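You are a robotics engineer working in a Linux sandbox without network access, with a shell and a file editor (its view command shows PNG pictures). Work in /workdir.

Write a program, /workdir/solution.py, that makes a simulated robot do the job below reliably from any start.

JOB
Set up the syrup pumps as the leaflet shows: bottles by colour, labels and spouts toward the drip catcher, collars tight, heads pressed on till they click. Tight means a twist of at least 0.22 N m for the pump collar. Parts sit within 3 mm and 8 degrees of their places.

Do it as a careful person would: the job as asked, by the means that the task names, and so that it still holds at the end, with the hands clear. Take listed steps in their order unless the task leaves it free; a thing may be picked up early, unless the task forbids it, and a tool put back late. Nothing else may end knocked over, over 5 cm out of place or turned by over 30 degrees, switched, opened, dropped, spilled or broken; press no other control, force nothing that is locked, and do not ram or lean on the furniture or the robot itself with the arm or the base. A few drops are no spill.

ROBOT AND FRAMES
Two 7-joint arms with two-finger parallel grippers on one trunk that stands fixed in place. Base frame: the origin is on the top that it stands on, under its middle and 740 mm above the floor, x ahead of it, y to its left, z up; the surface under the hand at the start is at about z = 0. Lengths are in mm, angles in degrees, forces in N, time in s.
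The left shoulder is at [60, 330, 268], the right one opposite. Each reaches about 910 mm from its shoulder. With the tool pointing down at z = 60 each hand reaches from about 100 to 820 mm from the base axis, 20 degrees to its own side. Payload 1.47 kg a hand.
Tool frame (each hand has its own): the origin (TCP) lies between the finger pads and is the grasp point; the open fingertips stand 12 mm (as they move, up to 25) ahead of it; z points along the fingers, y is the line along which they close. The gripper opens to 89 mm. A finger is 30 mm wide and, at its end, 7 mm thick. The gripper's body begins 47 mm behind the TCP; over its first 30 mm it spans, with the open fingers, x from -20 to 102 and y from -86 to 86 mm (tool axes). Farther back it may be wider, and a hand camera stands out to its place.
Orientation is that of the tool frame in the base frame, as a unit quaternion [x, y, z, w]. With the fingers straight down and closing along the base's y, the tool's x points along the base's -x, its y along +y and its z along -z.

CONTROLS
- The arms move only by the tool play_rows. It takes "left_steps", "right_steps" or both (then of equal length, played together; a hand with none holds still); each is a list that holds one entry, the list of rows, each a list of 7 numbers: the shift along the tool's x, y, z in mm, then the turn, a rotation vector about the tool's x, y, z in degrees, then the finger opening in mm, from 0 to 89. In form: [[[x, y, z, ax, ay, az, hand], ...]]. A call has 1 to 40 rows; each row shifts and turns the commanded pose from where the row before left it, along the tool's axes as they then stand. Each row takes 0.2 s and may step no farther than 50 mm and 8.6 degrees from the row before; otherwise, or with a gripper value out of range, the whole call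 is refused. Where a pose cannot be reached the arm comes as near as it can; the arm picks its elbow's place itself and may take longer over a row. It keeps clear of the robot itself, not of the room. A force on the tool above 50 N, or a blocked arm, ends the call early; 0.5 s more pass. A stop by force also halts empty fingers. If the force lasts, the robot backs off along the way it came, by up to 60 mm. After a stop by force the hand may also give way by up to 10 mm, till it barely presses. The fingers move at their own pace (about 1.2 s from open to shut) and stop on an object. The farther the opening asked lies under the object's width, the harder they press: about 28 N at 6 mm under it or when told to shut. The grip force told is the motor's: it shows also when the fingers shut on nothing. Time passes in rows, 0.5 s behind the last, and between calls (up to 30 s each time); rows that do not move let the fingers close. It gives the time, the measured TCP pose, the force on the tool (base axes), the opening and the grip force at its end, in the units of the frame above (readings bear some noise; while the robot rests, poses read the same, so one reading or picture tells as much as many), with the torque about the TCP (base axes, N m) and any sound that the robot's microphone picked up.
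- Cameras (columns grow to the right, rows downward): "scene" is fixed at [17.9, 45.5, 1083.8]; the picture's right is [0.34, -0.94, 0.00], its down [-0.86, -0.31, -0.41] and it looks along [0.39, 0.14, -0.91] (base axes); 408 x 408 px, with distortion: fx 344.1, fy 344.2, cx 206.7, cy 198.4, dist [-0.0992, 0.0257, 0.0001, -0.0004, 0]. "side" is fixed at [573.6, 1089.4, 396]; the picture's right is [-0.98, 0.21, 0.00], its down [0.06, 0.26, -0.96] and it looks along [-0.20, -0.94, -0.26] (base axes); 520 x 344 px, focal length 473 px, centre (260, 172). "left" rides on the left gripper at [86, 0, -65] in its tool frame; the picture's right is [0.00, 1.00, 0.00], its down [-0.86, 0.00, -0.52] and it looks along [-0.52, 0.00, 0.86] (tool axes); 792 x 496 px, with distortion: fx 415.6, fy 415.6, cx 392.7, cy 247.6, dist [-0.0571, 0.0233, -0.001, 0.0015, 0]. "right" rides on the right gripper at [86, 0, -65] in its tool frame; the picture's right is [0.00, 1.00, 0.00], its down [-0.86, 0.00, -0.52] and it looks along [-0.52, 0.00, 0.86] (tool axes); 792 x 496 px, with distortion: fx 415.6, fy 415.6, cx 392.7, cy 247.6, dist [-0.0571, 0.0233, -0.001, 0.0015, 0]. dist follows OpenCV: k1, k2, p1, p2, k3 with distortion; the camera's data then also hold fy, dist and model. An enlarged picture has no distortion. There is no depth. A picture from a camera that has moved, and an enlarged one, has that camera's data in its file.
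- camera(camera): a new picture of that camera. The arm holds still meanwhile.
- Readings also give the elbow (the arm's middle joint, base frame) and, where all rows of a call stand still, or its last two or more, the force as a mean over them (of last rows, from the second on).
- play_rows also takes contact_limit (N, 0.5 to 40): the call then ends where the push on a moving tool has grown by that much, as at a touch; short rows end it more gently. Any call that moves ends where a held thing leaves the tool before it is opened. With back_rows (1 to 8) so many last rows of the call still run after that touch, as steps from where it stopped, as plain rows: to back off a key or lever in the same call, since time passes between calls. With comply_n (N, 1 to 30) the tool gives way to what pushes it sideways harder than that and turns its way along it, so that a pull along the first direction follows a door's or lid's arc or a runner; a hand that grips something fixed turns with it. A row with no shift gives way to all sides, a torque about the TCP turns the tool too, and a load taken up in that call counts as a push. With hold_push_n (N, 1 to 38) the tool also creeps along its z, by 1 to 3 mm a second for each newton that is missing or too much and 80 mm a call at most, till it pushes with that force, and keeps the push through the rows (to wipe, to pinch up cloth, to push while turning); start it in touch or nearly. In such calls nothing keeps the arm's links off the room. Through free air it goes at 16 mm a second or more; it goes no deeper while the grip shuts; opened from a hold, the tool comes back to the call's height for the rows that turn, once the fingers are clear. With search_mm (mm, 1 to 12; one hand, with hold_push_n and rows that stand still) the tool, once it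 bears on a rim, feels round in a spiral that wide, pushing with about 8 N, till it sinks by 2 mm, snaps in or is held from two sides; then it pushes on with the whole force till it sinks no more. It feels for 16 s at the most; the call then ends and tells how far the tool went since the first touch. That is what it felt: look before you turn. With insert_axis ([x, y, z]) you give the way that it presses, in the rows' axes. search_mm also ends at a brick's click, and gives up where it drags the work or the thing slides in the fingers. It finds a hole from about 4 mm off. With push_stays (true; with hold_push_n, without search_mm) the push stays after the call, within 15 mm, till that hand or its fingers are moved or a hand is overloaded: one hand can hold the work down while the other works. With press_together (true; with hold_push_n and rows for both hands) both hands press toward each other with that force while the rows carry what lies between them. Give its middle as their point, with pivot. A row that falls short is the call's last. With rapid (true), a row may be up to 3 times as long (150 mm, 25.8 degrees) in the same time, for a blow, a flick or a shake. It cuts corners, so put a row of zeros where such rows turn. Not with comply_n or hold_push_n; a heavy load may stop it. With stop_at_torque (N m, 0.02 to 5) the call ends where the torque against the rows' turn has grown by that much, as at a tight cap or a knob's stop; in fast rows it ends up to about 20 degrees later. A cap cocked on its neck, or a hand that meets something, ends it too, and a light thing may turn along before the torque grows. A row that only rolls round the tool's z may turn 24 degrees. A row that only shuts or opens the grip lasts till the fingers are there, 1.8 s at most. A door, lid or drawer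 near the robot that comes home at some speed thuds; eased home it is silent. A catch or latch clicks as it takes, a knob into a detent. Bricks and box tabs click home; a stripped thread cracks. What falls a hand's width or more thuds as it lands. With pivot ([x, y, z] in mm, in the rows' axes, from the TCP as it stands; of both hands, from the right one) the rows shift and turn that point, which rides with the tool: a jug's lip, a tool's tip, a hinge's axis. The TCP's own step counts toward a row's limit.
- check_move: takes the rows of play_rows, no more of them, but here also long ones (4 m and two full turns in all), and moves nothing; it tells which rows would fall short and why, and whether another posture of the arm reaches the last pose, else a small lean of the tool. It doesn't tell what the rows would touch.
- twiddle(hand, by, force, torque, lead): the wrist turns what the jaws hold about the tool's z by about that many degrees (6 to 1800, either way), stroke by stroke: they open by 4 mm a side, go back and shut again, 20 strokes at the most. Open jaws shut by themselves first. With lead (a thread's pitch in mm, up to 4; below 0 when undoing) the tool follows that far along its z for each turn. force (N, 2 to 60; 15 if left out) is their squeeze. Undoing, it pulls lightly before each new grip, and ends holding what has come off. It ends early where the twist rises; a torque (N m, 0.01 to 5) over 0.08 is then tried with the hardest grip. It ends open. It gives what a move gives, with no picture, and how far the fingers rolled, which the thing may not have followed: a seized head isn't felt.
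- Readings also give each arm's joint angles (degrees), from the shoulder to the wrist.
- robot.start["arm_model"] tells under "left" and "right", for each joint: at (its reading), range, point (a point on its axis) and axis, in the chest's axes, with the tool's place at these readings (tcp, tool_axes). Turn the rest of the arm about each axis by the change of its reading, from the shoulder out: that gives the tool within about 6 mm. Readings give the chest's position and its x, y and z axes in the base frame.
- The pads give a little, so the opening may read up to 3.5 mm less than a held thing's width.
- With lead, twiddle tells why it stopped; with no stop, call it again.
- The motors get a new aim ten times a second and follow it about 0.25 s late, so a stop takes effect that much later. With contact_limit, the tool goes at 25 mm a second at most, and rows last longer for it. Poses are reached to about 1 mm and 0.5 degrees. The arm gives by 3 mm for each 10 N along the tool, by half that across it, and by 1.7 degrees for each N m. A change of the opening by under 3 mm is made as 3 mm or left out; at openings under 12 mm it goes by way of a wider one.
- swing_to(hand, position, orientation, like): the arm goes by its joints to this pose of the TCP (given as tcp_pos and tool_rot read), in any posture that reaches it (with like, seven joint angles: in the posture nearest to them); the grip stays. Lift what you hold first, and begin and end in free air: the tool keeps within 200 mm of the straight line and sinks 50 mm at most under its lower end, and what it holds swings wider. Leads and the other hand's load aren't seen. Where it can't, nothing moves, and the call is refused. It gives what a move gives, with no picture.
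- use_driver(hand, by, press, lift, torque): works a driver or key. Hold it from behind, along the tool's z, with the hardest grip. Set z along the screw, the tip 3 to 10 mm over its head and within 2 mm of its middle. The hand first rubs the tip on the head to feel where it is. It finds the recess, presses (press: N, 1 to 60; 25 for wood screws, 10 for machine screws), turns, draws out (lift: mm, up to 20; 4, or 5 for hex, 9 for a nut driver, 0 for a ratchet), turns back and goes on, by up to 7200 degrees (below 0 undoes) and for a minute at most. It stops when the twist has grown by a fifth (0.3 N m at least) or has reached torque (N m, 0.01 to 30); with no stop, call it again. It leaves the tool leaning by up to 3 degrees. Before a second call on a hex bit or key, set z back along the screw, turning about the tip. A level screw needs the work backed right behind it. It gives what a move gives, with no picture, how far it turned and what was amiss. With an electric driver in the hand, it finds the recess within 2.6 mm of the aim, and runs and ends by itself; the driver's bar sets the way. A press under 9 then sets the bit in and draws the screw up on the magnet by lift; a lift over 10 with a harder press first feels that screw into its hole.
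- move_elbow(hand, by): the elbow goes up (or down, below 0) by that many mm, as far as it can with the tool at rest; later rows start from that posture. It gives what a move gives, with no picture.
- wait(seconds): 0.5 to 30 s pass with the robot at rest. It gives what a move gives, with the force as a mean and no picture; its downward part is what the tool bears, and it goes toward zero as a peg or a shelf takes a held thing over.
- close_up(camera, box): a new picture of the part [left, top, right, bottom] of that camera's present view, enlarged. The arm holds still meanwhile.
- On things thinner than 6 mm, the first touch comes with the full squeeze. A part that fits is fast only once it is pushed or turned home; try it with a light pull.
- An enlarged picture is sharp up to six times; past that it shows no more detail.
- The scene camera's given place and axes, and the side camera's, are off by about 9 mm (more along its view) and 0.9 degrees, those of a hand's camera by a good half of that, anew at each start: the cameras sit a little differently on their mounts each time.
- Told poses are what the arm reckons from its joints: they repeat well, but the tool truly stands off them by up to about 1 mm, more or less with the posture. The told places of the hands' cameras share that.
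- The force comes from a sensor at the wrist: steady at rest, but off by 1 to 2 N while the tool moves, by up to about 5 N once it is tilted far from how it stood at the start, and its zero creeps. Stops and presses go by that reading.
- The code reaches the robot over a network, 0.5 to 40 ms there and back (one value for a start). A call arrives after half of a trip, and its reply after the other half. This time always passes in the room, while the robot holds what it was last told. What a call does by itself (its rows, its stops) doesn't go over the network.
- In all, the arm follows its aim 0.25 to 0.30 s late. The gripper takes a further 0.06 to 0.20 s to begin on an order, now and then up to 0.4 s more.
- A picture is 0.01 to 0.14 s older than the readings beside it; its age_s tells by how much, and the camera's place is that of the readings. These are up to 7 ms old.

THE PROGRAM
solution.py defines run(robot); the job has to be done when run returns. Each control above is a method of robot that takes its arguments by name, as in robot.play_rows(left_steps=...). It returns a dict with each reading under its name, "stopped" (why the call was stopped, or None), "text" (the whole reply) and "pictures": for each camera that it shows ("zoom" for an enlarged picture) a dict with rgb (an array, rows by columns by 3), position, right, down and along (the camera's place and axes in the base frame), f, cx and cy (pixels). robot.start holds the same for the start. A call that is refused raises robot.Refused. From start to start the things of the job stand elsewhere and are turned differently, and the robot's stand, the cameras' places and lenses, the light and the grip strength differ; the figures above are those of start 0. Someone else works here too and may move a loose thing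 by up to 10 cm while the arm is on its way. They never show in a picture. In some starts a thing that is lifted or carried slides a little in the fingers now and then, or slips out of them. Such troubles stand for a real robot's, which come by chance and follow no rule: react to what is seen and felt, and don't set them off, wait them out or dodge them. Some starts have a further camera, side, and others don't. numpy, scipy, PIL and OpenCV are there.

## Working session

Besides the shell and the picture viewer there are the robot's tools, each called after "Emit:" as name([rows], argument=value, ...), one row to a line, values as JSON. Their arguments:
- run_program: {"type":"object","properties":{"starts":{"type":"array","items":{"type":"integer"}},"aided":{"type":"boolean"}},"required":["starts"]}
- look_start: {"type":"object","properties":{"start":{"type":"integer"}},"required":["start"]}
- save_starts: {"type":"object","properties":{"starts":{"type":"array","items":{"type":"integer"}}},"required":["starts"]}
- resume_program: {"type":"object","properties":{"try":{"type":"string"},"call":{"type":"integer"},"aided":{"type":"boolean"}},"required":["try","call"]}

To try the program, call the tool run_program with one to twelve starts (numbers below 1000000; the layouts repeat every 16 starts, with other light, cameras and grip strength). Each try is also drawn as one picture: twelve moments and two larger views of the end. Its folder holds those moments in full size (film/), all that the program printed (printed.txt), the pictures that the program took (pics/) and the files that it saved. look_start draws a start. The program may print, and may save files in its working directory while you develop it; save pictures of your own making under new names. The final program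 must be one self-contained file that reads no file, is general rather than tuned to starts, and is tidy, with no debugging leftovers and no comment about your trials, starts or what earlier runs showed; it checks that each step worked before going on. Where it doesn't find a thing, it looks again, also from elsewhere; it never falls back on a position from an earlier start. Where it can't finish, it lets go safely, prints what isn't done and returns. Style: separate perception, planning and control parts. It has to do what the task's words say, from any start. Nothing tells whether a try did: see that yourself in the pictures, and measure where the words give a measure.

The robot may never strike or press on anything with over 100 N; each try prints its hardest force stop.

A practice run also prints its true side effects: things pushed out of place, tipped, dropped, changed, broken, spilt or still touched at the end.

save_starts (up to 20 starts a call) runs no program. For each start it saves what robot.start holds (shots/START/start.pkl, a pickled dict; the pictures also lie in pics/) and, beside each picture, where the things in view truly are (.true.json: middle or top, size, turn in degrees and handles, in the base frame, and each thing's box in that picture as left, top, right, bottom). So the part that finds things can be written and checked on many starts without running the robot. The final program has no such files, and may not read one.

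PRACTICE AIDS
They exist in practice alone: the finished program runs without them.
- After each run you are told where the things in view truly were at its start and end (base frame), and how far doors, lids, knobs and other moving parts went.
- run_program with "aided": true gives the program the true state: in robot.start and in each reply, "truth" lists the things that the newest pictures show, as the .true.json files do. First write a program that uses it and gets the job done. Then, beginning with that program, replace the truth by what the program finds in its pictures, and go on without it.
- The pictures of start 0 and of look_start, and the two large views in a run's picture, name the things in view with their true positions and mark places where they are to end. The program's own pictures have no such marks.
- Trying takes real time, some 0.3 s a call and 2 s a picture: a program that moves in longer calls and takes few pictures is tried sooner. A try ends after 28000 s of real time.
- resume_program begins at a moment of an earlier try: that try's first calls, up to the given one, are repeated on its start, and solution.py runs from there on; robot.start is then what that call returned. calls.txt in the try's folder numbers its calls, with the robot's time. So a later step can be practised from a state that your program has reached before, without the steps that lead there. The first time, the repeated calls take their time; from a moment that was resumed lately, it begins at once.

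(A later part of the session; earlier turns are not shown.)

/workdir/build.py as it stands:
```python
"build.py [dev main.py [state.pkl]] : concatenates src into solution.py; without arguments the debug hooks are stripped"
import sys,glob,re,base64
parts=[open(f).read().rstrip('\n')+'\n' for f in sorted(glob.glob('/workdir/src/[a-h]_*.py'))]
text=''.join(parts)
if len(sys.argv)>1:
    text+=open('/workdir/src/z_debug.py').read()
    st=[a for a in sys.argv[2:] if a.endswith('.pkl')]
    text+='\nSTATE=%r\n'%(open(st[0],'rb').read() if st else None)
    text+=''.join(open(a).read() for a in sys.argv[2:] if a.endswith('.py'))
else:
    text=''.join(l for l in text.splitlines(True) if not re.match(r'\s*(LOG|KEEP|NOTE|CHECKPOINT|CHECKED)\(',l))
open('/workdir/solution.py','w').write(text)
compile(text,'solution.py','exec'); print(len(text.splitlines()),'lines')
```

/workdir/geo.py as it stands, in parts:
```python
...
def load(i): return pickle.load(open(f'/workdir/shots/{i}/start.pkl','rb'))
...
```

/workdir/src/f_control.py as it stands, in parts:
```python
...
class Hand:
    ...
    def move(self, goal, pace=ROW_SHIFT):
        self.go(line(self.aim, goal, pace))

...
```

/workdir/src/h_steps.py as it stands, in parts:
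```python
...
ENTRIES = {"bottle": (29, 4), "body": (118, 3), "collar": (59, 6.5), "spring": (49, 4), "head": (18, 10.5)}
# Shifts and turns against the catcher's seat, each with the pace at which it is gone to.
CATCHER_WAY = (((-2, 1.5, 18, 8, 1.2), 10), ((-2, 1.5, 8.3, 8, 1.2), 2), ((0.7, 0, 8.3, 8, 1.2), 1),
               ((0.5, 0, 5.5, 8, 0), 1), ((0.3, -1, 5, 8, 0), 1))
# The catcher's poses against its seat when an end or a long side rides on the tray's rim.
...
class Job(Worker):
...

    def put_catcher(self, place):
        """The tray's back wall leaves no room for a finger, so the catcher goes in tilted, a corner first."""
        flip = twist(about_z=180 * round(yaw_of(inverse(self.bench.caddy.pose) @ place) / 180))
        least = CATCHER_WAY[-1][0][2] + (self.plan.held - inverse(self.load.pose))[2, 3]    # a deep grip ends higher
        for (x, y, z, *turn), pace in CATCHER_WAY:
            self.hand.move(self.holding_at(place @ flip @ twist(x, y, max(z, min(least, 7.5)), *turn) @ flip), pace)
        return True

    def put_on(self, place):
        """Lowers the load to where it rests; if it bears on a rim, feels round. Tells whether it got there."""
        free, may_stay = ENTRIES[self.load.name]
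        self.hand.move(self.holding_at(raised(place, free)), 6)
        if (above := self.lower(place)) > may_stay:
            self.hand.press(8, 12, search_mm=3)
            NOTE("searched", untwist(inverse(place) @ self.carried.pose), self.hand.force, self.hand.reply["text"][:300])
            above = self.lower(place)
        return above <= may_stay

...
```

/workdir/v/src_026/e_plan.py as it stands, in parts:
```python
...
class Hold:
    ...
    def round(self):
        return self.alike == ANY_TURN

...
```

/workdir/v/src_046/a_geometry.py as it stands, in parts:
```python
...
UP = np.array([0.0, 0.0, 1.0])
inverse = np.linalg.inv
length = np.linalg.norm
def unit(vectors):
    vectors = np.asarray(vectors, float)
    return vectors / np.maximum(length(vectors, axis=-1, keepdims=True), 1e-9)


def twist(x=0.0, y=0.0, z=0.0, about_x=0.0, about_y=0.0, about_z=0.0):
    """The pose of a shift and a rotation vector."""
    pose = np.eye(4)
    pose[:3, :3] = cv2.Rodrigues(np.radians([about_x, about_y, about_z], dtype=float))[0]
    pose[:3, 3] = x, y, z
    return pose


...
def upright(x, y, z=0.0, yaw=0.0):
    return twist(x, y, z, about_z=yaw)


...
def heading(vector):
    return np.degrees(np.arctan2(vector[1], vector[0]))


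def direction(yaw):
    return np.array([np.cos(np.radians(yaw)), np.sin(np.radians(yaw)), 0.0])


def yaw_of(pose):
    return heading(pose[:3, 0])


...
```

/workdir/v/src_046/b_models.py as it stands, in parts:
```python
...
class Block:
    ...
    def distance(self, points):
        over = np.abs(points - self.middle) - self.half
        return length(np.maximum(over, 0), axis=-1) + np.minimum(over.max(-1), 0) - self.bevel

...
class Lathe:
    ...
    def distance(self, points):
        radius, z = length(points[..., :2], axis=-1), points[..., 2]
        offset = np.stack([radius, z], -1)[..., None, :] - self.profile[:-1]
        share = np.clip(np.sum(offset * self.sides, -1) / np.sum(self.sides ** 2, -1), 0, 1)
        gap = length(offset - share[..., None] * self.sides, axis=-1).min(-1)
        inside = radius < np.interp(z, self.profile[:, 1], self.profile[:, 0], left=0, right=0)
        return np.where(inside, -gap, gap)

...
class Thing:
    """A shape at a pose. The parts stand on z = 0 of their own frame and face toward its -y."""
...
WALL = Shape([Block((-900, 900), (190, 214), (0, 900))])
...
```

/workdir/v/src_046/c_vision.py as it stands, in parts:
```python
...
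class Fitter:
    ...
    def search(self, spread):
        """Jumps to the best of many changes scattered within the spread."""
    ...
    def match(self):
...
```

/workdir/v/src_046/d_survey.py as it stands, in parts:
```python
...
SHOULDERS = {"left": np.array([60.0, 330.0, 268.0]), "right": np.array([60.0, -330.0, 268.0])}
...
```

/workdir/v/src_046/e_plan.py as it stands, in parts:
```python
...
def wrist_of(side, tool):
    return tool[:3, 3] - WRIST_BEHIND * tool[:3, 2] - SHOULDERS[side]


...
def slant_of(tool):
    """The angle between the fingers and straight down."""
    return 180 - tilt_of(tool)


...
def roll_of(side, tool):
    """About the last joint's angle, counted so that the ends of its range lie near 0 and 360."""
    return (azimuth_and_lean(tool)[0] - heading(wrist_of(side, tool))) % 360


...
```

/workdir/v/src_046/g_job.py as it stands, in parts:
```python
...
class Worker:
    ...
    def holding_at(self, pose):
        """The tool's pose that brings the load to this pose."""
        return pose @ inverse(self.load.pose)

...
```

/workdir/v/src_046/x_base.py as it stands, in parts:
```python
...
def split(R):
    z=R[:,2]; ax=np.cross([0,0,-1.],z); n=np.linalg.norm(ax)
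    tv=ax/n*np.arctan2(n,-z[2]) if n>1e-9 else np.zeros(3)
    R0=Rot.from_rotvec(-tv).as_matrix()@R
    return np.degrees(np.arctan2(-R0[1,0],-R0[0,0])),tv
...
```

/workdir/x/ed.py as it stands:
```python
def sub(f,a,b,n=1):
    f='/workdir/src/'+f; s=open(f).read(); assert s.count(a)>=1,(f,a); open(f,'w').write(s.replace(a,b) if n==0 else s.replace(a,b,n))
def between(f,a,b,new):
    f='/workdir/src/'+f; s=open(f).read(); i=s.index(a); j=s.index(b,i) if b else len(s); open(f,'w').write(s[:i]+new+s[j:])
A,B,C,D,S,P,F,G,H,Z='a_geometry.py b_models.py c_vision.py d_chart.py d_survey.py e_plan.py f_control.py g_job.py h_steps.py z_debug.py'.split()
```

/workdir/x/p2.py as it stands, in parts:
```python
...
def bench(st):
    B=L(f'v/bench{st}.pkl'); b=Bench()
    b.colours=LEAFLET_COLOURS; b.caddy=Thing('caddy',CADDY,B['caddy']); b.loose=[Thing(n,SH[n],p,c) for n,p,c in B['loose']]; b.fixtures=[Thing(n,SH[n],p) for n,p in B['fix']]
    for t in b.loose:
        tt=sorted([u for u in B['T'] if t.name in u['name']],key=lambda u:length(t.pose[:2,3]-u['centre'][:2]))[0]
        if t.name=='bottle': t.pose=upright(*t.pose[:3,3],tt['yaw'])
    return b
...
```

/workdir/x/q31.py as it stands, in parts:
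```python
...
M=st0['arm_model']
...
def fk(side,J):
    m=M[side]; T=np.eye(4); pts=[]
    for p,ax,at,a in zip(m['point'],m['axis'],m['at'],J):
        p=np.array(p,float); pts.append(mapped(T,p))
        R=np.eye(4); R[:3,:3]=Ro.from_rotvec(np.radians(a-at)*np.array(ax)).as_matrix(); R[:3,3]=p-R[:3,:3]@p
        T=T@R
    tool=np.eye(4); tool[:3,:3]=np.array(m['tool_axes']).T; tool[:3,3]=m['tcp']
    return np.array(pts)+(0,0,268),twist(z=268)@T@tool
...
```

```bash
cd /workdir/x; python3 - <<'EOF'
from ed import *
between(H,'    def put_catcher(','    def put_on(','''    def put_catcher(self, place):
        """The tray's back wall leaves no room for a finger, so the catcher goes in tilted, a corner first.

        If it is held deeper than planned, it is let go that much higher.
        """
        flip = twist(about_z=180 * round(yaw_of(inverse(self.bench.caddy.pose) @ place) / 180))
        least = CATCHER_DROP + np.clip((self.plan.held - inverse(self.load.pose))[2, 3], 0, 2.5)
        for (x, y, z, *turn), pace in CATCHER_WAY:
            self.hand.move(self.holding_at(place @ flip @ twist(x, y, max(z, least), *turn) @ flip), pace)
        return True

''')
sub(H,'''# Shifts and turns against the catcher's seat, each with the pace at which it is gone to.
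''','''CATCHER_DROP = 5.0
# Shifts and turns against the catcher's seat, each with the pace at which it is gone to.
''')
sub(H,'((0.3, -1, 5, 8, 0), 1))','((0.3, -1, CATCHER_DROP, 8, 0), 1))')
EOF
cd ..; python3 build.py dev; rm -rf v/src_047; cp -r src v/src_047
```

```text
2932 lines
```

Emit:
run_program(starts=[3,25,40,48,58,85,101,120], aided=true)

```text
start 3: the program ran to its end; ended at 1200 s after 488 calls; force stops 1, the hardest at 50 N; side effects: none; picture: runs/047_start3/film.png
truly, at the start (base frame, mm): syrup caddy middle [444.0, 181.0, 17.0], turned -156.0 degrees; drip catcher middle [325.0, -113.0, 9.0], turned -135.0 degrees; syrup bottle middle [410.0, 453.0, 64.0], turned -5.0 degrees; pump body middle [719.0, 392.0, 99.0], turned -137.0 degrees; pump spring middle [186.0, 228.0, 12.0], turned 21.0 degrees; syrup bottle middle [715.0, 598.0, 64.0], turned -125.0 degrees; pump body middle [671.0, 348.0, 99.0], turned -137.0 degrees; pump spring middle [302.0, 250.0, 12.0], turned 72.0 degrees; syrup bottle middle [509.0, 386.0, 64.0], turned -48.0 degrees; pump body middle [623.0, 304.0, 99.0], turned -137.0 degrees; pump spring middle [35.0, 163.0, 12.0], turned -126.0 degrees; pump collar middle [195.0, 127.0, 10.0], turned 101.0 degrees; pump collar middle [100.0, 133.0, 10.0], turned -39.0 degrees; pump collar middle [116.0, 55.0, 10.0], turned -85.0 degrees; pump head middle [282.0, 43.0, 14.0], turned -151.0 degrees; pump head middle [204.0, -38.0, 14.0], turned -170.0 degrees
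truly, at the end (base frame, mm): syrup caddy middle [444.0, 181.0, 17.0], turned -156.0 degrees; drip catcher middle [429.0, 217.0, 17.0], turned -156.0 degrees; syrup bottle middle [536.0, 186.0, 74.0], turned -156.0 degrees; pump body middle [380.0, 117.0, 108.0], turned -168.0 degrees; pump spring middle [536.0, 186.0, 157.0], turned 30.0 degrees; syrup bottle middle [458.0, 151.0, 74.0], turned -156.0 degrees; pump body middle [536.0, 186.0, 108.0], turned -141.0 degrees; pump spring middle [457.0, 151.0, 157.0], turned 65.0 degrees; syrup bottle middle [380.0, 118.0, 74.0], turned -156.0 degrees; pump body middle [458.0, 151.0, 108.0], turned -156.0 degrees; pump spring middle [380.0, 118.0, 157.0], turned -71.0 degrees; pump collar middle [458.0, 151.0, 135.0], turned 134.0 degrees; pump collar middle [380.0, 118.0, 135.0], turned 9.0 degrees; pump collar middle [536.0, 186.0, 135.0], turned 43.0 degrees; pump head middle [528.0, 204.0, 184.0], turned -155.0 degrees; pump head middle [450.0, 170.0, 184.0], turned -157.0 degrees

start 25: the program ran to its end; ended at 2212 s after 915 calls; force stops 2, the hardest at 50 N; side effects: none; picture: runs/047_start25/film.png
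truly, at the start (base frame, mm): syrup caddy middle [287.0, 170.0, 17.0], turned -56.0 degrees; drip catcher middle [384.0, -267.0, 9.0], turned 168.0 degrees; syrup bottle middle [507.0, 401.0, 64.0], turned -10.0 degrees; pump body middle [708.0, 338.0, 99.0], turned -163.0 degrees; pump spring middle [434.0, 198.0, 12.0], turned -123.0 degrees; syrup bottle middle [465.0, 580.0, 64.0], turned 84.0 degrees; pump body middle [645.0, 320.0, 99.0], turned -163.0 degrees; pump spring middle [111.0, -73.0, 12.0], turned 123.0 degrees; syrup bottle middle [378.0, 411.0, 64.0], turned 130.0 degrees; pump body middle [583.0, 301.0, 99.0], turned -163.0 degrees; pump spring middle [68.0, 42.0, 12.0], turned -94.0 degrees; pump collar middle [219.0, 48.0, 10.0], turned -30.0 degrees; pump collar middle [88.0, 159.0, 10.0], turned -118.0 degrees; pump collar middle [116.0, -176.0, 10.0], turned 125.0 degrees; pump head middle [404.0, -11.0, 14.0], turned -164.0 degrees; pump head middle [271.0, -87.0, 14.0], turned 8.0 degrees
truly, at the end (base frame, mm): syrup caddy middle [287.0, 170.0, 17.0], turned -56.0 degrees; drip catcher middle [256.0, 148.0, 17.0], turned -56.0 degrees; syrup bottle middle [267.0, 259.0, 74.0], turned -56.0 degrees; pump body middle [268.0, 258.0, 108.0], turned -54.0 degrees; pump spring middle [315.0, 188.0, 157.0], turned -137.0 degrees; syrup bottle middle [315.0, 188.0, 74.0], turned -56.0 degrees; pump body middle [315.0, 187.0, 108.0], turned 169.0 degrees; pump spring middle [268.0, 259.0, 157.0], turned 173.0 degrees; syrup bottle middle [362.0, 117.0, 74.0], turned -56.0 degrees; pump body middle [363.0, 117.0, 108.0], turned -75.0 degrees; pump spring middle [363.0, 118.0, 157.0], turned -47.0 degrees; pump collar middle [267.0, 259.0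, 135.0], turned -1.0 degrees; pump collar middle [315.0, 188.0, 135.0], turned -89.0 degrees; pump collar middle [362.0, 117.0, 135.0], turned 166.0 degrees; pump head middle [251.0, 247.0, 184.0], turned -56.0 degrees; pump head middle [345.0, 106.0, 183.0], turned -58.0 degrees
Setback: the left arm was stopped (stopped in row 15 (left hand): the held thing left the tool).
Setback: the body is not on its seat.
Setback: the body had to be pushed into the open.
Setback: the left arm was stopped (stopped in row 9 (left hand): the held thing left the tool).

start 40: the program ran to its end; ended at 1988 s after 908 calls; force stops 0; side effects: pressed on porch siding with the arm or base; picture: runs/047_start40/film.png
truly, at the start (base frame, mm): syrup caddy middle [359.0, 340.0, 17.0], turned -56.0 degrees; drip catcher middle [325.0, -113.0, 9.0], turned -135.0 degrees; syrup bottle middle [587.0, 447.0, 64.0], turned -34.0 degrees; pump body middle [754.0, 328.0, 99.0], turned -149.0 degrees; pump spring middle [477.0, 59.0, 12.0], turned 53.0 degrees; syrup bottle middle [715.0, 506.0, 64.0], turned 67.0 degrees; pump body middle [698.0, 295.0, 99.0], turned -149.0 degrees; pump spring middle [216.0, 130.0, 12.0], turned 8.0 degrees; syrup bottle middle [467.0, 441.0, 64.0], turned 146.0 degrees; pump body middle [642.0, 261.0, 99.0], turned -149.0 degrees; pump spring middle [306.0, 14.0, 12.0], turned -43.0 degrees; pump collar middle [256.0, 233.0, 10.0], turned 173.0 degrees; pump collar middle [163.0, 258.0, 10.0], turned 143.0 degrees; pump collar middle [80.0, 142.0, 10.0], turned -103.0 degrees; pump head middle [453.0, 118.0, 14.0], turned 117.0 degrees; pump head middle [199.0, 1.0, 14.0], turned -108.0 degrees
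truly, at the end (base frame, mm): syrup caddy middle [359.0, 340.0, 17.0], turned -56.0 degrees; drip catcher middle [327.0, 318.0, 17.0], turned -56.0 degrees; syrup bottle middle [338.0, 429.0, 74.0], turned -56.0 degrees; pump body middle [434.0, 287.0, 108.0], turned -159.0 degrees; pump spring middle [338.0, 429.0, 157.0], turned 101.0 degrees; syrup bottle middle [386.0, 358.0, 74.0], turned -55.0 degrees; pump body middle [338.0, 429.0, 108.0], turned -127.0 degrees; pump spring middle [434.0, 287.0, 157.0], turned 56.0 degrees; syrup bottle middle [434.0, 287.0, 74.0], turned -56.0 degrees; pump body middle [386.0, 358.0, 108.0], turned -131.0 degrees; pump spring middle [386.0, 358.0, 157.0], turned 75.0 degrees; pump collar middle [386.0, 358.0, 135.0], turned -162.0 degrees; pump collar middle [434.0, 287.0, 135.0], turned 170.0 degrees; pump collar middle [338.0, 429.0, 135.0], turned -20.0 degrees; pump head middle [322.0, 417.0, 184.0], turned -55.0 degrees; pump head middle [370.0, 346.0, 184.0], turned -55.0 degrees
Setback: the left arm was stopped (stopped in row 8 (left hand): the held thing left the tool).
Setback: the fingers did not close on the bottle.
Setback: the left arm was stopped (stopped in row 8 (left hand): the held thing left the tool).
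Setback: the left arm was stopped (stopped in row 4 (left hand): the held thing left the tool).
Setback: the right arm was stopped (stopped in row 3 (right hand): the arm was blocked (forearm on something outside)).

start 48: the program ran to its end; ended at 1431 s after 582 calls; force stops 0; side effects: none; picture: runs/047_start48/film.png
truly, at the start (base frame, mm): syrup caddy middle [282.0, 255.0, 17.0], turned -29.0 degrees; drip catcher middle [350.0, -138.0, 9.0], turned -109.0 degrees; syrup bottle middle [450.0, 520.0, 64.0], turned 22.0 degrees; pump body middle [703.0, 416.0, 99.0], turned -158.0 degrees; pump spring middle [469.0, 153.0, 12.0], turned 165.0 degrees; syrup bottle middle [547.0, 492.0, 64.0], turned -101.0 degrees; pump body middle [642.0, 392.0, 99.0], turned -158.0 degrees; pump spring middle [380.0, 71.0, 12.0], turned 176.0 degrees; syrup bottle middle [325.0, 447.0, 64.0], turned -58.0 degrees; pump body middle [582.0, 368.0, 99.0], turned -158.0 degrees; pump spring middle [202.0, 125.0, 12.0], turned 64.0 degrees; pump collar middle [119.0, 165.0, 10.0], turned 163.0 degrees; pump collar middle [157.0, 84.0, 10.0], turned 109.0 degrees; pump collar middle [171.0, -63.0, 10.0], turned 52.0 degrees; pump head middle [290.0, 27.0, 14.0], turned -122.0 degrees; pump head middle [234.0, -92.0, 14.0], turned 136.0 degrees
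truly, at the end (base frame, mm): syrup caddy middle [282.0, 255.0, 17.0], turned -29.0 degrees; drip catcher middle [264.0, 222.0, 17.0], turned -29.0 degrees; syrup bottle middle [224.0, 325.0, 74.0], turned -29.0 degrees; pump body middle [373.0, 242.0, 108.0], turned -180.0 degrees; pump spring middle [224.0, 325.0, 157.0], turned -178.0 degrees; syrup bottle middle [299.0, 284.0, 74.0], turned -29.0 degrees; pump body middle [299.0, 283.0, 108.0], turned 179.0 degrees; pump spring middle [299.0, 283.0, 157.0], turned -150.0 degrees; syrup bottle middle [373.0, 243.0, 74.0], turned -29.0 degrees; pump body middle [224.0, 324.0, 108.0], turned -162.0 degrees; pump spring middle [373.0, 243.0, 157.0], turned 106.0 degrees; pump collar middle [224.0, 325.0, 135.0], turned -146.0 degrees; pump collar middle [373.0, 243.0, 135.0], turned 163.0 degrees; pump collar middle [299.0, 284.0, 135.0], turned 110.0 degrees; pump head middle [290.0, 265.0, 184.0], turned -27.0 degrees; pump head middle [214.0, 307.0, 185.0], turned -30.0 degrees
Setback: the fingers did not close on the collar.

start 58: the program ran to its end; ended at 1152 s after 490 calls; force stops 1, the hardest at 50 N; side effects: none; picture: runs/047_start58/film.png
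truly, at the start (base frame, mm): syrup caddy middle [377.0, 132.0, 17.0], turned -33.0 degrees; drip catcher middle [280.0, -139.0, 9.0], turned -134.0 degrees; syrup bottle middle [513.0, 486.0, 64.0], turned 128.0 degrees; pump body middle [687.0, 292.0, 99.0], turned -146.0 degrees; pump spring middle [83.0, 99.0, 12.0], turned -81.0 degrees; syrup bottle middle [523.0, 380.0, 64.0], turned -145.0 degrees; pump body middle [632.0, 256.0, 99.0], turned -146.0 degrees; pump spring middle [212.0, 4.0, 12.0], turned -140.0 degrees; syrup bottle middle [432.0, 414.0, 64.0], turned -131.0 degrees; pump body middle [578.0, 220.0, 99.0], turned -146.0 degrees; pump spring middle [272.0, -249.0, 12.0], turned -138.0 degrees; pump collar middle [152.0, -26.0, 10.0], turned -151.0 degrees; pump collar middle [170.0, 59.0, 10.0], turned 180.0 degrees; pump collar middle [101.0, 17.0, 10.0], turned -134.0 degrees; pump head middle [260.0, 39.0, 14.0], turned -137.0 degrees; pump head middle [172.0, -130.0, 14.0], turned 55.0 degrees
truly, at the end (base frame, mm): syrup caddy middle [377.0, 132.0, 17.0], turned -33.0 degrees; drip catcher middle [355.0, 100.0, 17.0], turned -33.0 degrees; syrup bottle middle [324.0, 205.0, 74.0], turned -33.0 degrees; pump body middle [466.0, 111.0, 108.0], turned -168.0 degrees; pump spring middle [466.0, 112.0, 157.0], turned -38.0 degrees; syrup bottle middle [395.0, 159.0, 74.0], turned -33.0 degrees; pump body middle [396.0, 159.0, 108.0], turned -169.0 degrees; pump spring middle [324.0, 205.0, 157.0], turned -99.0 degrees; syrup bottle middle [466.0, 111.0, 74.0], turned -33.0 degrees; pump body middle [324.0, 205.0, 108.0], turned -154.0 degrees; pump spring middle [396.0, 159.0, 157.0], turned -97.0 degrees; pump collar middle [324.0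, 205.0, 135.0], turned -101.0 degrees; pump collar middle [395.0, 159.0, 135.0], turned -148.0 degrees; pump collar middle [466.0, 111.0, 135.0], turned -103.0 degrees; pump head middle [385.0, 142.0, 184.0], turned -33.0 degrees; pump head middle [313.0, 188.0, 184.0], turned -33.0 degrees

start 85: the program ran to its end; ended at 1218 s after 520 calls; force stops 0; side effects: none; picture: runs/047_start85/film.png
truly, at the start (base frame, mm): syrup caddy middle [394.0, 207.0, 17.0], turned -138.0 degrees; drip catcher middle [295.0, -147.0, 9.0], turned 41.0 degrees; syrup bottle middle [593.0, 452.0, 64.0], turned 49.0 degrees; pump body middle [716.0, 374.0, 99.0], turned -127.0 degrees; pump spring middle [266.0, 321.0, 12.0], turned -26.0 degrees; syrup bottle middle [559.0, 532.0, 64.0], turned 62.0 degrees; pump body middle [677.0, 322.0, 99.0], turned -127.0 degrees; pump spring middle [521.0, 133.0, 12.0], turned -51.0 degrees; syrup bottle middle [446.0, 448.0, 64.0], turned -93.0 degrees; pump body middle [639.0, 270.0, 99.0], turned -127.0 degrees; pump spring middle [257.0, 59.0, 12.0], turned 178.0 degrees; pump collar middle [155.0, 251.0, 10.0], turned 133.0 degrees; pump collar middle [182.0, 139.0, 10.0], turned -21.0 degrees; pump collar middle [22.0, 101.0, 10.0], turned -103.0 degrees; pump head middle [387.0, -5.0, 14.0], turned 80.0 degrees; pump head middle [240.0, -37.0, 14.0], turned -174.0 degrees
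truly, at the end (base frame, mm): syrup caddy middle [394.0, 207.0, 17.0], turned -138.0 degrees; drip catcher middle [368.0, 235.0, 17.0], turned 42.0 degrees; syrup bottle middle [480.0, 239.0, 74.0], turned -138.0 degrees; pump body middle [352.0, 126.0, 108.0], turned -164.0 degrees; pump spring middle [352.0, 126.0, 157.0], turned -60.0 degrees; syrup bottle middle [416.0, 183.0, 74.0], turned -138.0 degrees; pump body middle [480.0, 240.0, 108.0], turned -138.0 degrees; pump spring middle [416.0, 183.0, 157.0], turned -56.0 degrees; syrup bottle middle [353.0, 126.0, 74.0], turned -138.0 degrees; pump body middle [416.0, 182.0, 108.0], turned -138.0 degrees; pump spring middle [480.0, 240.0, 157.0], turned -144.0 degrees; pump collar middle [353.0, 126.0, 135.0], turned 104.0 degrees; pump collar middle [416.0, 183.0, 135.0], turned 11.0 degrees; pump collar middle [480.0, 239.0, 135.0], turned -28.0 degrees; pump head middle [467.0, 255.0, 184.0], turned -139.0 degrees; pump head middle [403.0, 197.0, 184.0], turned -139.0 degrees

start 101: the program ran to its end; ended at 1223 s after 500 calls; force stops 0; side effects: none; picture: runs/047_start101/film.png
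truly, at the start (base frame, mm): syrup caddy middle [394.0, 207.0, 17.0], turned -138.0 degrees; drip catcher middle [295.0, -147.0, 9.0], turned 41.0 degrees; syrup bottle middle [593.0, 452.0, 64.0], turned 49.0 degrees; pump body middle [716.0, 374.0, 99.0], turned -127.0 degrees; pump spring middle [266.0, 321.0, 12.0], turned -26.0 degrees; syrup bottle middle [559.0, 532.0, 64.0], turned 62.0 degrees; pump body middle [677.0, 322.0, 99.0], turned -127.0 degrees; pump spring middle [521.0, 133.0, 12.0], turned -51.0 degrees; syrup bottle middle [446.0, 448.0, 64.0], turned -93.0 degrees; pump body middle [639.0, 270.0, 99.0], turned -127.0 degrees; pump spring middle [257.0, 59.0, 12.0], turned 178.0 degrees; pump collar middle [155.0, 251.0, 10.0], turned 133.0 degrees; pump collar middle [182.0, 139.0, 10.0], turned -21.0 degrees; pump collar middle [22.0, 101.0, 10.0], turned -103.0 degrees; pump head middle [387.0, -5.0, 14.0], turned 80.0 degrees; pump head middle [240.0, -37.0, 14.0], turned -174.0 degrees
truly, at the end (base frame, mm): syrup caddy middle [394.0, 207.0, 17.0], turned -138.0 degrees; drip catcher middle [368.0, 235.0, 17.0], turned 42.0 degrees; syrup bottle middle [480.0, 239.0, 74.0], turned -138.0 degrees; pump body middle [353.0, 126.0, 108.0], turned -168.0 degrees; pump spring middle [353.0, 125.0, 157.0], turned -51.0 degrees; syrup bottle middle [416.0, 183.0, 74.0], turned -138.0 degrees; pump body middle [480.0, 239.0, 108.0], turned -140.0 degrees; pump spring middle [416.0, 183.0, 157.0], turned -53.0 degrees; syrup bottle middle [353.0, 126.0, 74.0], turned -138.0 degrees; pump body middle [416.0, 183.0, 108.0], turned -138.0 degrees; pump spring middle [480.0, 239.0, 157.0], turned -138.0 degrees; pump collar middle [353.0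, 126.0, 135.0], turned 109.0 degrees; pump collar middle [416.0, 183.0, 135.0], turned 7.0 degrees; pump collar middle [480.0, 239.0, 135.0], turned -24.0 degrees; pump head middle [466.0, 254.0, 184.0], turned -137.0 degrees; pump head middle [402.0, 197.0, 184.0], turned -138.0 degrees

start 120: the program ran to its end; ended at 1803 s after 790 calls; force stops 1, the hardest at 50 N; side effects: none; picture: runs/047_start120/film.png
truly, at the start (base frame, mm): syrup caddy middle [359.0, 340.0, 17.0], turned -56.0 degrees; drip catcher middle [325.0, -113.0, 9.0], turned -135.0 degrees; syrup bottle middle [587.0, 447.0, 64.0], turned -34.0 degrees; pump body middle [754.0, 328.0, 99.0], turned -149.0 degrees; pump spring middle [477.0, 59.0, 12.0], turned 53.0 degrees; syrup bottle middle [715.0, 506.0, 64.0], turned 67.0 degrees; pump body middle [698.0, 295.0, 99.0], turned -149.0 degrees; pump spring middle [216.0, 130.0, 12.0], turned 8.0 degrees; syrup bottle middle [467.0, 441.0, 64.0], turned 146.0 degrees; pump body middle [642.0, 261.0, 99.0], turned -149.0 degrees; pump spring middle [306.0, 14.0, 12.0], turned -43.0 degrees; pump collar middle [256.0, 233.0, 10.0], turned 173.0 degrees; pump collar middle [163.0, 258.0, 10.0], turned 143.0 degrees; pump collar middle [80.0, 142.0, 10.0], turned -103.0 degrees; pump head middle [453.0, 118.0, 14.0], turned 117.0 degrees; pump head middle [199.0, 1.0, 14.0], turned -108.0 degrees
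truly, at the end (base frame, mm): syrup caddy middle [359.0, 341.0, 17.0], turned -56.0 degrees; drip catcher middle [328.0, 319.0, 17.0], turned -56.0 degrees; syrup bottle middle [338.0, 429.0, 74.0], turned -57.0 degrees; pump body middle [434.0, 288.0, 108.0], turned -160.0 degrees; pump spring middle [337.0, 429.0, 157.0], turned 112.0 degrees; syrup bottle middle [386.0, 359.0, 74.0], turned -55.0 degrees; pump body middle [338.0, 430.0, 108.0], turned -137.0 degrees; pump spring middle [434.0, 288.0, 157.0], turned 55.0 degrees; syrup bottle middle [434.0, 289.0, 74.0], turned -56.0 degrees; pump body middle [386.0, 359.0, 108.0], turned -119.0 degrees; pump spring middle [386.0, 359.0, 157.0], turned 21.0 degrees; pump collar middle [386.0, 359.0, 135.0], turned -163.0 degrees; pump collar middle [434.0, 289.0, 135.0], turned 165.0 degrees; pump collar middle [338.0, 429.0, 135.0], turned -22.0 degrees; pump head middle [322.0, 418.0, 184.0], turned -55.0 degrees; pump head middle [369.0, 348.0, 184.0], turned -56.0 degrees
Setback: the left arm was stopped (stopped in row 10 (left hand): the held thing left the tool).
Setback: the left arm was stopped (stopped in row 6 (left hand): the held thing left the tool).
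Setback: the left arm was stopped (stopped in row 7 (left hand): the held thing left the tool).
```

```bash
cd /workdir; for s in 3 25 40 48 58 85 101 120; do echo -n "$s: "; grep -E "END" runs/047_start$s/log.txt | cut -c1-100; grep "limit at 50" runs/047_start$s/log.txt | cut -c1-230; done; n=$(grep -n "SETBACK the right arm" runs/047_start40/log.txt | cut -d: -f1); sed -n "$((n-24)),$((n+14))p" runs/047_start40/log.txt | cut -c1-240
```

```text
3:   v488 END () 0
 #445 1126s l 2r  at [535.  187.8 222.2] F[0.  0.3 0.3] T[-0.04  0.07  0.02] op 0.0/22.2 J[7, 5, 10, 112, -1, 62, 2] {'stopped': 'row 2: passed its limit at 50 N (the readings are from after the stop)', 'heard': 'snap'}
25:   v915 END () 0
 #827 2053s l 2r  at [313.7 188.5 222.2] F[0.  0.1 0.3] T[0.   0.03 0.  ] op 0.0/22.3 J[42, -37, -11, 150, -7, 66, 6] {'stopped': 'row 2: passed its limit at 50 N (the readings are from after the stop)', 'heard': 'snap'}
 #910 2202s l 2r  at [361.  119.  221.9] F[-0.2  0.3  0.4] T[-0.01  0.03 -0.01] op 0.0/20.1 J[37, -20, -1, 138, -1, 61, 6] {'stopped': 'row 2: passed its limit at 50 N (the readings are from after the stop)', 'heard': 'snap'}
40:   v908 END () 0
48:   v582 END () 0
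58:   v490 END () 0
 #396 958s l 2r  at [393.4 159.3 221.6] F[ 1.  -0.1  0.7] T[0.08 0.21 0.01] op 0.0/21.9 J[12, -19, 14, 136, 5, 61, -7] {'stopped': 'row 2: passed its limit at 50 N (the readings are from after the stop)', 'heard': 'snap'}
85:   v520 END () 0
101:   v500 END () 0
120:   v790 END () 0
 #785 1794s l 2r  at [433.8 288.9 222.7] F[-0.1  1.2  2. ] T[-0.15 -0.03  0.02] op 0.0/21.6 J[-30, -22, 33, 136, 14, 62, -5] {'stopped': 'row 2: passed its limit at 50 N (the readings are from after the stop)', 'heard': 'snap'}
  v609 station [[358.08 339.33   0.  ] yaw -56.00 tilt 0.0 share 0.74 n 4152]
  v609 bodies (0.14 0.18 0.19)
  v609 novelties (([348.75  18.3    0.  ] 0.56) ([800.34 250.47   0.  ] 0.31) ([887.57 235.11   0.  ] 0.31) ([733.79 262.18   0.  ] 0.31) ([364.75 398.08   0.  ] 0.25) ([414.27 328.13   0.  ] 0.23) ([167.38 260.81   0.  ] 0.20))
 #611 1415s l 31r  at [316.7  -6.  159.4] F[ 0.5 -0.5 -0.2] T[0.07 0.07 0.02] op 88.8/0.1 J[49, -4, 4, 133, 0, 51, -90] 
 #614 1419s l 16r  at [375.2 -10.9 159.7] F[ 0.4 -0.4 -0.1] T[0.05 0.05 0.02] op 88.8/0.0 J[43, 4, 4, 124, 0, 52, 0] 
 #617 1423s l 16r  at [374.4  47.8 159.5] F[ 0.4 -0.1 -0.4] T[0.02 0.06 0.02] op 88.8/0.1 J[38, -4, 4, 133, 0, 51, 90] 
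  v618 examined [348.75  18.3    0.  ] True 3 ((spring [[352.39   8.72  10.3 ] yaw 133.79 tilt 90.0 share 0.70 n 205]))
  v618 stock (<head [ 173. -120.    0.] 9> <head [435. 108.   0.] 117> <head [216.  -6.   0.] -108> <spring [476.  59.   0.] -0> <spring [215. 131.   0.] -0> <spring [352.   9.  10.] 134 tilt 90 ax 134>) (<leaflet [506. -15.   0.] -138> <wa
  == checkpoint 618
  v618 step ((put in (spring 1)))
 #620 1446s l 26r  at [366.2 587.1 400.6] F[ 0.7 -0.6 -0.2] T[0.08 0.08 0.02] op 88.8/0.0 J[10, -19, -40, 102, -12, 92, 12] 
 #622 1454s l 36r  at [-286.9  677.3  420.9] F[ 0.7 -0.6 -0.2] T[0.09 0.08 0.02] op 20.4/0.0 J[-16, -16, -105, 77, -16, 98, 11] 
 #624 1457s r 14r  at [ -34.3 -464.4  380.4] F[0.6 0.3 0.3] T[-0.06  0.09  0.  ] op 19.9/0.1 J[-58, -71, -21, 132, -22, 116, -41] 
 #626 1463s r 28r  at [ 165.9 -204.   380.4] F[-0.1  0.1  0.2] T[-0.01  0.    0.  ] op 19.9/0.0 J[38, -59, 5, 134, 4, 105, -98] 
 #628 1467s r 15r  at [260.1  15.6 400.3] F[0.3 0.1 0.9] T[-0.03  0.05  0.01] op 19.9/0.1 J[9, -20, 41, 103, 13, 92, -12] 
  v629 plan <spring [352.   9.  10.] 134 tilt 90 ax 134> right t180 l60 [-20.  -0.  27.] pick s30 r246 rel s60 r214 [325.  75.   0.] None 51.73
 #631 1471s r 18r  at [308.3  55.   95.3] F[0.5 0.2 0.4] T[ 0.    0.07 -0.02] op 34.0/0.1 J[24, 27, 50, 116, -49, 73, -34] 
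 #632 1472s r 2r  at [315.1  47.1  78.7] F[0.2 0.2 1.1] T[ 0.04  0.09 -0.03] op 34.0/0.0 J[24, 28, 48, 118, -50, 70, -33] 
 #633 1475s r 14r {'contact_limit': 6} at [334.5  28.2  30.7] F[ 0.3 -0.3  0.6] T[ 0.07  0.08 -0.01] op 34.0/0.1 J[24, 32, 44, 120, -57, 65, -30] 
 #634 1477s r 1r  at [333.8  28.3  31. ] F[0.5 0.3 1. ] T[ 0.01  0.12 -0.04] op 21.1/16.6 J[24, 32, 44, 120, -57, 65, -30] 
 #635 1479s r 4r  at [334.2  27.9  71.1] F[0.2 0.3 0.7] T[ 0.    0.07 -0.02] op 21.1/16.7 J[21, 26, 47, 120, -52, 67, -34] 
 #637 1481s r 7r  at [328.7  38.4  71.5] F[0.9 0.2 0.4] T[-0.04  0.16  0.01] op 21.1/16.6 J[7, 10, 46, 142, -56, 19, -9] 
 #638 1483s r 7r  at [322.1  50.7  79.8] F[ 1.1 -0.2  0.4] T[-0.04  0.12  0.12] op 21.1/16.8 J[-35, 45, 74, 142, -156, 15, 89] 
 #639 1485s r 3r  at [325.4  53.6  78.3] F[0.9 0.1 0.7] T[-0.08  0.1   0.08] op 21.1/16.2 J[-39, 59, 73, 142, -166, 18, 93] {'stopped': 'row 3 (right hand): the arm was blocked (forearm on something outside)', 'the right forearm leant on so
  v639 SETBACK the right arm was stopped (stopped in row 3 (right hand): the arm was blocked (forearm on something outside))
 #641 1487s r 7r  at [329.2  42.1  80. ] F[0.9 0.2 0.5] T[-0.05  0.15  0.03] op 21.1/16.3 J[6, 9, 40, 145, -67, 6, 7] {'hardest press of base, trunk or arm so far': '303 N'}
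 #642 1489s r 7r  at [332.6  30.9  71.8] F[0.5 0.3 0.4] T[-0.03  0.1  -0.03] op 21.1/16.7 J[18, 23, 48, 125, -51, 59, -30] {'hardest press of base, trunk or arm so far': '303 N'}
 #643 1490s r 2r  at [333.9  28.2  71. ] F[0.8 0.3 0.1] T[-0.03  0.11 -0.06] op 21.1/17.1 J[22, 27, 47, 120, -52, 68, -34] {'hardest press of base, trunk or arm so far': '303 N'}
 #644 1492s r 9r {'contact_limit': 4} at [333.9  28.6  37.5] F[ 0.3 -0.1  0.4] T[ 0.04  0.07 -0.01] op 21.1/16.0 J[24, 31, 44, 120, -56, 66, -30] {'hardest press of base, trunk or arm so far': '303 N'}
 #645 1494s r 3r {'contact_limit': 4} at [333.3  28.7  30.9] F[0.2 0.2 1.3] T[-0.01  0.1  -0.05] op 21.1/17.1 J[24, 32, 43, 120, -56, 66, -30] {'stopped': 'row 3 (right hand): touch', 'hardest press of base, trunk or arm so far': '303 N'}
 #646 1495s r 1r  at [333.3  28.6  30.8] F[0.4 0.1 0.8] T[ 0.02  0.09 -0.03] op 30.8/0.0 J[24, 32, 43, 120, -56, 66, -30] {'hardest press of base, trunk or arm so far': '303 N'}
 #647 1496s r 6r  at [312.5  49.9  82.7] F[0.3 0.1 0.2] T[ 0.    0.05 -0.03] op 30.8/0.1 J[25, 27, 47, 117, -49, 71, -33] {'hardest press of base, trunk or arm so far': '303 N'}
 #648 1500s r 13r  at [311.5  49.5 260.1] F[0.5 0.1 0.6] T[ 0.01  0.11 -0.03] op 30.8/0.1 J[20, 9, 54, 107, -33, 86, -52] {'hardest press of base, trunk or arm so far': '303 N'}
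 #650 1503s r 14r  at [259.3  15.2 400.5] F[0.5 0.1 0. ] T[-0.01  0.08  0.01] op 30.8/0.1 J[8, -20, 41, 103, 13, 92, -12] {'hardest press of base, trunk or arm so far': '303 N'}
 #652 1506s r 14r  at [ 165.2 -204.   379.7] F[ 0.9  0.1 -0.2] T[-0.01  0.14  0.01] op 19.6/0.0 J[38, -60, 5, 134, 4, 105, -99] {'hardest press of base, trunk or arm so far': '303 N'}
 #654 1512s r 28r  at [ -34.9 -465.8  379.4] F[ 0.4  0.  -0.2] T[0.   0.06 0.01] op 19.6/0.2 J[-58, -71, -21, 132, -22, 116, -40] {'hardest press of base, trunk or arm so far': '303 N'}
 #656 1516s r 15r  at [-221.1 -731.9  419.4] F[ 0.4  0.  -0.1] T[0.   0.06 0.01] op 19.6/0.0 J[-7, -38, -79, 76, -40, 108, -63] {'hardest press of base, trunk or arm so far': '303 N'}
 #658 1524s l 36r  at [366.6 586.2 401.9] F[ 0.7 -0.4 -0.2] T[0.06 0.09 0.03] op 20.4/0.2 J[8, -18, -38, 102, -12, 92, 11] {'hardest press of base, trunk or arm so far': '303 N'}
 #660 1528s l 19r  at [528.2 288.7 351.4] F[ 0.8 -0.9 -0.3] T[0.12 0.1  0.02] op 88.8/0.0 J[15, -5, -11, 103, 3, 78, 133] {'hardest press of base, trunk or arm so far': '303 N'}
```

```bash
cd /workdir; grep -n -i "wall" src/*.py | cut -c1-200; grep -n "KEPT_FROM\|^SHOULDERS\|^TRUNK\|^ROBOT\|WRIST_ROOM" src/b_models.py | cut -c1-200
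```

```text
src/b_models.py:273:WALL = Shape([Block((-900, 900), (190, 214), (0, 900))])
src/d_chart.py:107:            if thing.name != "wall" and thing.distance(centre[None])[0] < self.REACH:
src/d_survey.py:381:        if not any(thing.name == "wall" for thing in self.fixtures):
src/d_survey.py:383:            self.fixtures += [Thing("wall", WALL, leaflet.pose) for leaflet in self.fixtures]
src/e_plan.py:218:    """A pose in free air, far from the wall."""
src/e_plan.py:222:# From home to where an arm is out of the other's way; the right one folds to pass the wall.
src/e_plan.py:471:    middles = np.array([thing.middle[:2] for thing in others if thing.name != "wall"], np.float32)
src/h_steps.py:188:        """The tray's back wall leaves no room for a finger, so the catcher goes in tilted, a corner first.
src/z_debug.py:44:SHAPES = dict(caddy=CADDY, catcher=CATCHER, bottle=BOTTLE, body=BODY, collar=COLLAR, spring=SPRING, head=HEAD, rack=RACK, wall=WALL, leaflet=LEAFLET, jar=JAR)
316:WRIST_ROOM = Block((-45, 121), (-121, 121), (-45, 45), 30.0)       # x points to the side that lies uppermost
321:KEPT_FROM_OWN_FOOT = Shape([Lathe([(62, 0), (62, 330)])])
322:KEPT_FROM_OTHER_ARM = Shape([Lathe([(62, 0), (62, 90), (105, 105), (105, 200), (120, 210), (120, 420), (90, 600)])])
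```

```bash
cd /workdir/x; cat > q44.py <<'EOF'
from q31 import *
import os
for k in ('point','axis','at','range'): print(k,np.round(M['left'][k],2).tolist())
D=[]
for d in sorted(glob.glob('/workdir/runs/0[234]*_start*')):
    run,st=int(d.split('/')[-1][:3]),int(d.split('start')[-1])
    if run<29 or not os.path.exists(d+'/log.txt'): continue
    wall=None
    for l in open(d+'/log.txt'):
        if m:=re.search(r'<wall \[([^]]*)\] (-?\d+)>',l): wall=Thing('wall',WALL,upright(*map(float,m[1].split()),float(m[2])))
        if (m:=re.match(r' #(\d+) \S+ ([lr]) (\d+)r .* J\[([^]]*)\]',l)):
            side={'l':'left','r':'right'}[m[2]]; J=eval(m[4]); P,tool=fk(side,J)
            D.append(dict(run=run,st=st,n=int(m[1]),side=side,J=J,P=P,tool=tool,wall=wall,rows=int(m[3])))
pickle.dump([{**x,'wall':x['wall'] and x['wall'].pose} for x in D],open('/workdir/v/postures.pkl','wb'))
print(len(D))
for x in D:
    if x['run']==47 and x['st']==40 and 630<x['n']<643: print(x['n'],x['J'],x['P'][3].round(),x['P'][4].round(),'slant',round(slant_of(x['tool'])),'wall',x['wall'].distance(x['P'][3:5]).round())
EOF
OMP_NUM_THREADS=1 python3 q44.py
```

```text
point [[60.0, 330.0, 0.0], [60.0, 330.0, 0.0], [1.5, 228.1, 268.4], [42.4, 254.8, 287.5], [321.4, 467.7, 275.3], [321.4, 467.7, 275.3], [380.1, 516.0, 178.3]]
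axis [[0.0, 0.0, -1.0], [-0.87, 0.5, 0.0], [0.2, 0.35, -0.92], [-0.59, 0.79, 0.17], [-0.75, -0.62, 0.25], [-0.64, 0.77, -0.0], [-0.0, 0.0, 1.0]]
at [-60.14, -23.65, 25.01, 126.42, 10.13, 75.45, 140.42]
range [[-175.0, 175.0], [-116.0, 118.0], [-175.0, 175.0], [-3.0, 181.0], [-175.0, 175.0], [-95.0, 178.0], [-175.0, 175.0]]
32622
631 (24, 27, 50, 116, -49, 73, -34) [ 193. -227.  514.] [232.  77. 342.] slant 30 wall [242. 442.]
632 (24, 28, 48, 118, -50, 70, -33) [ 198. -226.  510.] [239.  68. 322.] slant 30 wall [239. 430.]
633 (24, 32, 44, 120, -57, 65, -30) [ 216. -220.  496.] [258.  53. 280.] slant 30 wall [231. 407.]
634 (24, 32, 44, 120, -57, 65, -30) [ 216. -220.  496.] [258.  53. 280.] slant 30 wall [231. 407.]
635 (21, 26, 47, 120, -52, 67, -34) [ 196. -237.  516.] [258.  50. 322.] slant 30 wall [233. 404.]
637 (7, 10, 46, 142, -56, 19, -9) [ 142. -282.  550.] [264. -70. 299.] slant 21 wall [235. 311.]
638 (-35, 45, 74, 142, -156, 15, 89) [ 267. -413.  465.] [ 332. -140.  255.] slant 49 wall [ 54. 214.]
639 (-39, 59, 73, 142, -166, 18, 93) [ 293. -454.  406.] [ 340. -158.  223.] slant 56 wall [  6. 195.]
641 (6, 9, 40, 145, -67, 6, 7) [ 142. -287.  551.] [ 283. -105.  287.] slant 26 wall [231. 273.]
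642 (18, 23, 48, 125, -51, 59, -30) [ 188. -247.  524.] [254.  28. 317.] slant 26 wall [230. 391.]
```

```bash
cd /workdir/x; cat > q45.py <<'EOF'
from cp import *
import pickle
D=pickle.load(open('/workdir/v/postures.pkl','rb'))
def bend(side,tool):
    wrist=wrist_of(side,tool); out=direction(heading(wrist)); z=tool[:3,2]
    lean=np.degrees(np.arctan2(z@out,-z[2]))
    w=np.array([wrist@out,wrist[2]])-76*np.array([np.cos(np.radians(lean)),np.sin(np.radians(lean))])
    s=length(w); ang=np.degrees(np.arccos(np.clip((s*s+351.2**2-297.7**2)/(2*s*351.2),-1,1)))
    return np.degrees(np.arctan2(w[1],w[0]))-ang-12.75+90-lean, np.degrees(np.arcsin(z@np.cross(UP,out)))
def swivel(x):
    S=SHOULDERS[x['side']]; a=unit(x['P'][4]-S); e=x['P'][3]-S; u=unit(UP-a*a[2]); return np.degrees(np.arctan2(e@np.cross(u,a),e@u))
for x in D:
    x['b'],x['s']=bend(x['side'],x['tool']); x['sw']=swivel(x); x['roll']=roll_of(x['side'],x['tool'])
    x['wd']=Thing('w',WALL,x['wall']).distance(x['P'][3:4])[0] if x['wall'] is not None else 999
pickle.dump(D,open('/workdir/v/postures2.pkl','wb'))
for side in ('left','right'):
    print(side,'rows: bend; cols: |side lean| 0-8,8-16,16-28,28-45,45+  (n, median, max |swivel|)')
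    for lo,hi in itertools.pairwise([-90,-30,-15,-5,5,12,20,30,45,70,100,180]):
        row=[]
        for a,b in itertools.pairwise([0,8,16,28,45,91]):
            v=[abs(x['sw']) for x in D if x['side']==side and lo<=x['b']<hi and a<=abs(x['s'])<b]
            row.append(f"{len(v):6d} {np.median(v):3.0f} {max(v):3.0f}" if v else ' '*14)
        print(f'{lo:4d}..{hi:3d}',' |'.join(row))
print('nearest wall (elbow):')
for side in ('left','right'):
    for x in sorted([x for x in D if x['side']==side],key=lambda x:x['wd'])[:10]: print(side,x['run'],x['st'],x['n'],x['J'],round(x['wd']),'b',round(x['b']),'s',round(x['s']),'sw',round(x['sw']),'roll',round(x['roll']))
EOF
OMP_NUM_THREADS=1 python3 q45.py
```

```text
left rows: bend; cols: |side lean| 0-8,8-16,16-28,28-45,45+  (n, median, max |swivel|)
 -90..-30      8   1   3 |    15   5  36 |    19   3  82 |     9   5  75 |    12  55  76
 -30..-15      7   6  14 |     2   1   1 |     2   1   2 |     4  19  19 |     1  59  59
 -15.. -5     13   7  14 |     7   6  17 |    14  14  33 |     2   8  13 |              
  -5..  5      3   5  17 |    21   6  24 |    19   4  31 |               |    12   3  16
   5.. 12      2   6   6 |    12   6  36 |    16  12  44 |     3  16  16 |     3  62  62
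  12.. 20    186   4  21 |    54  11  35 |    23   8  23 |    12  11  34 |    10  34  73
  20.. 30    788   4  36 |   138   6  35 |    75   3  23 |    41  10  83 |     3   1  60
  30.. 45   4099   5  61 |   316   6  48 |   154   6  43 |    34   7  33 |    17   2 112
  45.. 70  12003   6  97 |   818   8 101 |   403  12  78 |    85  14  66 |    29   5  66
  70..100   6063   6 140 |   612  16 122 |  5569   1 119 |    65  12  68 |    46  11 152
 100..180     24  14  41 |    12  32  99 |    61  32  64 |    98   9  95 |   102   8  97
right rows: bend; cols: |side lean| 0-8,8-16,16-28,28-45,45+  (n, median, max |swivel|)
 -90..-30      4  32  32 |     1   0   0 |     2  49  56 |               |              
 -30..-15                |               |               |               |              
 -15.. -5                |               |               |               |              
  -5..  5      1   6   6 |               |     1   4   4 |               |              
   5.. 12                |     2  16  25 |               |               |              
  12.. 20                |               |               |               |              
  20.. 30                |               |     1  11  11 |               |              
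  30.. 45                |               |     5  22  23 |               |              
  45.. 70                |     9  15  30 |    11  21  21 |               |              
  70..100    192  41 102 |               |     1   8   8 |               |              
 100..180    236  62 117 |               |               |               |              
nearest wall (elbow):
left 33 65 572 (52, 65, -84, 84, 50, 81, 70) 460 b 66 s 15 sw -68 roll 282
left 40 96 680 (33, 65, -69, 59, 43, 84, 79) 474 b 76 s 15 sw -60 roll 280
left 40 96 536 (33, 65, -70, 58, 44, 85, 79) 474 b 76 s 14 sw -61 roll 280
left 39 89 92 (44, 54, 28, 77, -42, 52, -105) 475 b 44 s 10 sw 22 roll 53
left 33 65 590 (66, 59, -84, 96, 45, 76, 69) 476 b 63 s 15 sw -62 roll 281
left 31 25 91 (44, 54, 29, 78, -43, 52, -104) 477 b 43 s 10 sw 23 roll 53
left 31 25 90 (44, 54, 30, 77, -42, 52, -104) 477 b 44 s 9 sw 24 roll 54
left 47 25 90 (44, 54, 30, 78, -43, 52, -105) 477 b 43 s 9 sw 24 roll 52
left 47 25 91 (44, 54, 30, 78, -43, 52, -105) 477 b 43 s 9 sw 24 roll 52
left 39 89 93 (44, 53, 28, 78, -42, 51, -105) 477 b 43 s 10 sw 22 roll 53
right 47 40 639 (-39, 59, 73, 142, -166, 18, 93) 6 b -56 s 26 sw -56 roll 215
right 47 40 747 (107, -68, -19, 132, -19, 113, -48) 18 b 105 s 1 sw -76 roll 270
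right 47 40 638 (-35, 45, 74, 142, -156, 15, 89) 54 b -44 s 19 sw -43 roll 218
right 47 40 739 (153, -35, -116, 160, -174, 55, 143) 97 b -86 s -7 sw -32 roll 172
right 47 40 740 (153, -35, -116, 160, -174, 55, 144) 97 b -86 s -7 sw -32 roll 171
right 47 40 738 (152, -34, -115, 160, -174, 54, 144) 99 b -86 s -6 sw -32 roll 173
right 47 40 741 (128, -26, -91, 171, -172, 51, 149) 122 b -93 s -9 sw -26 roll 169
right 30 21 546 (104, -39, 49, 168, 37, 77, -3) 137 b 65 s 12 sw 30 roll 155
right 30 21 545 (102, -40, 47, 166, 35, 80, -3) 137 b 69 s 11 sw 30 roll 155
right 47 40 743 (66, -55, -22, 168, -61, 20, 48) 150 b 9 s -9 sw -25 roll 171
```

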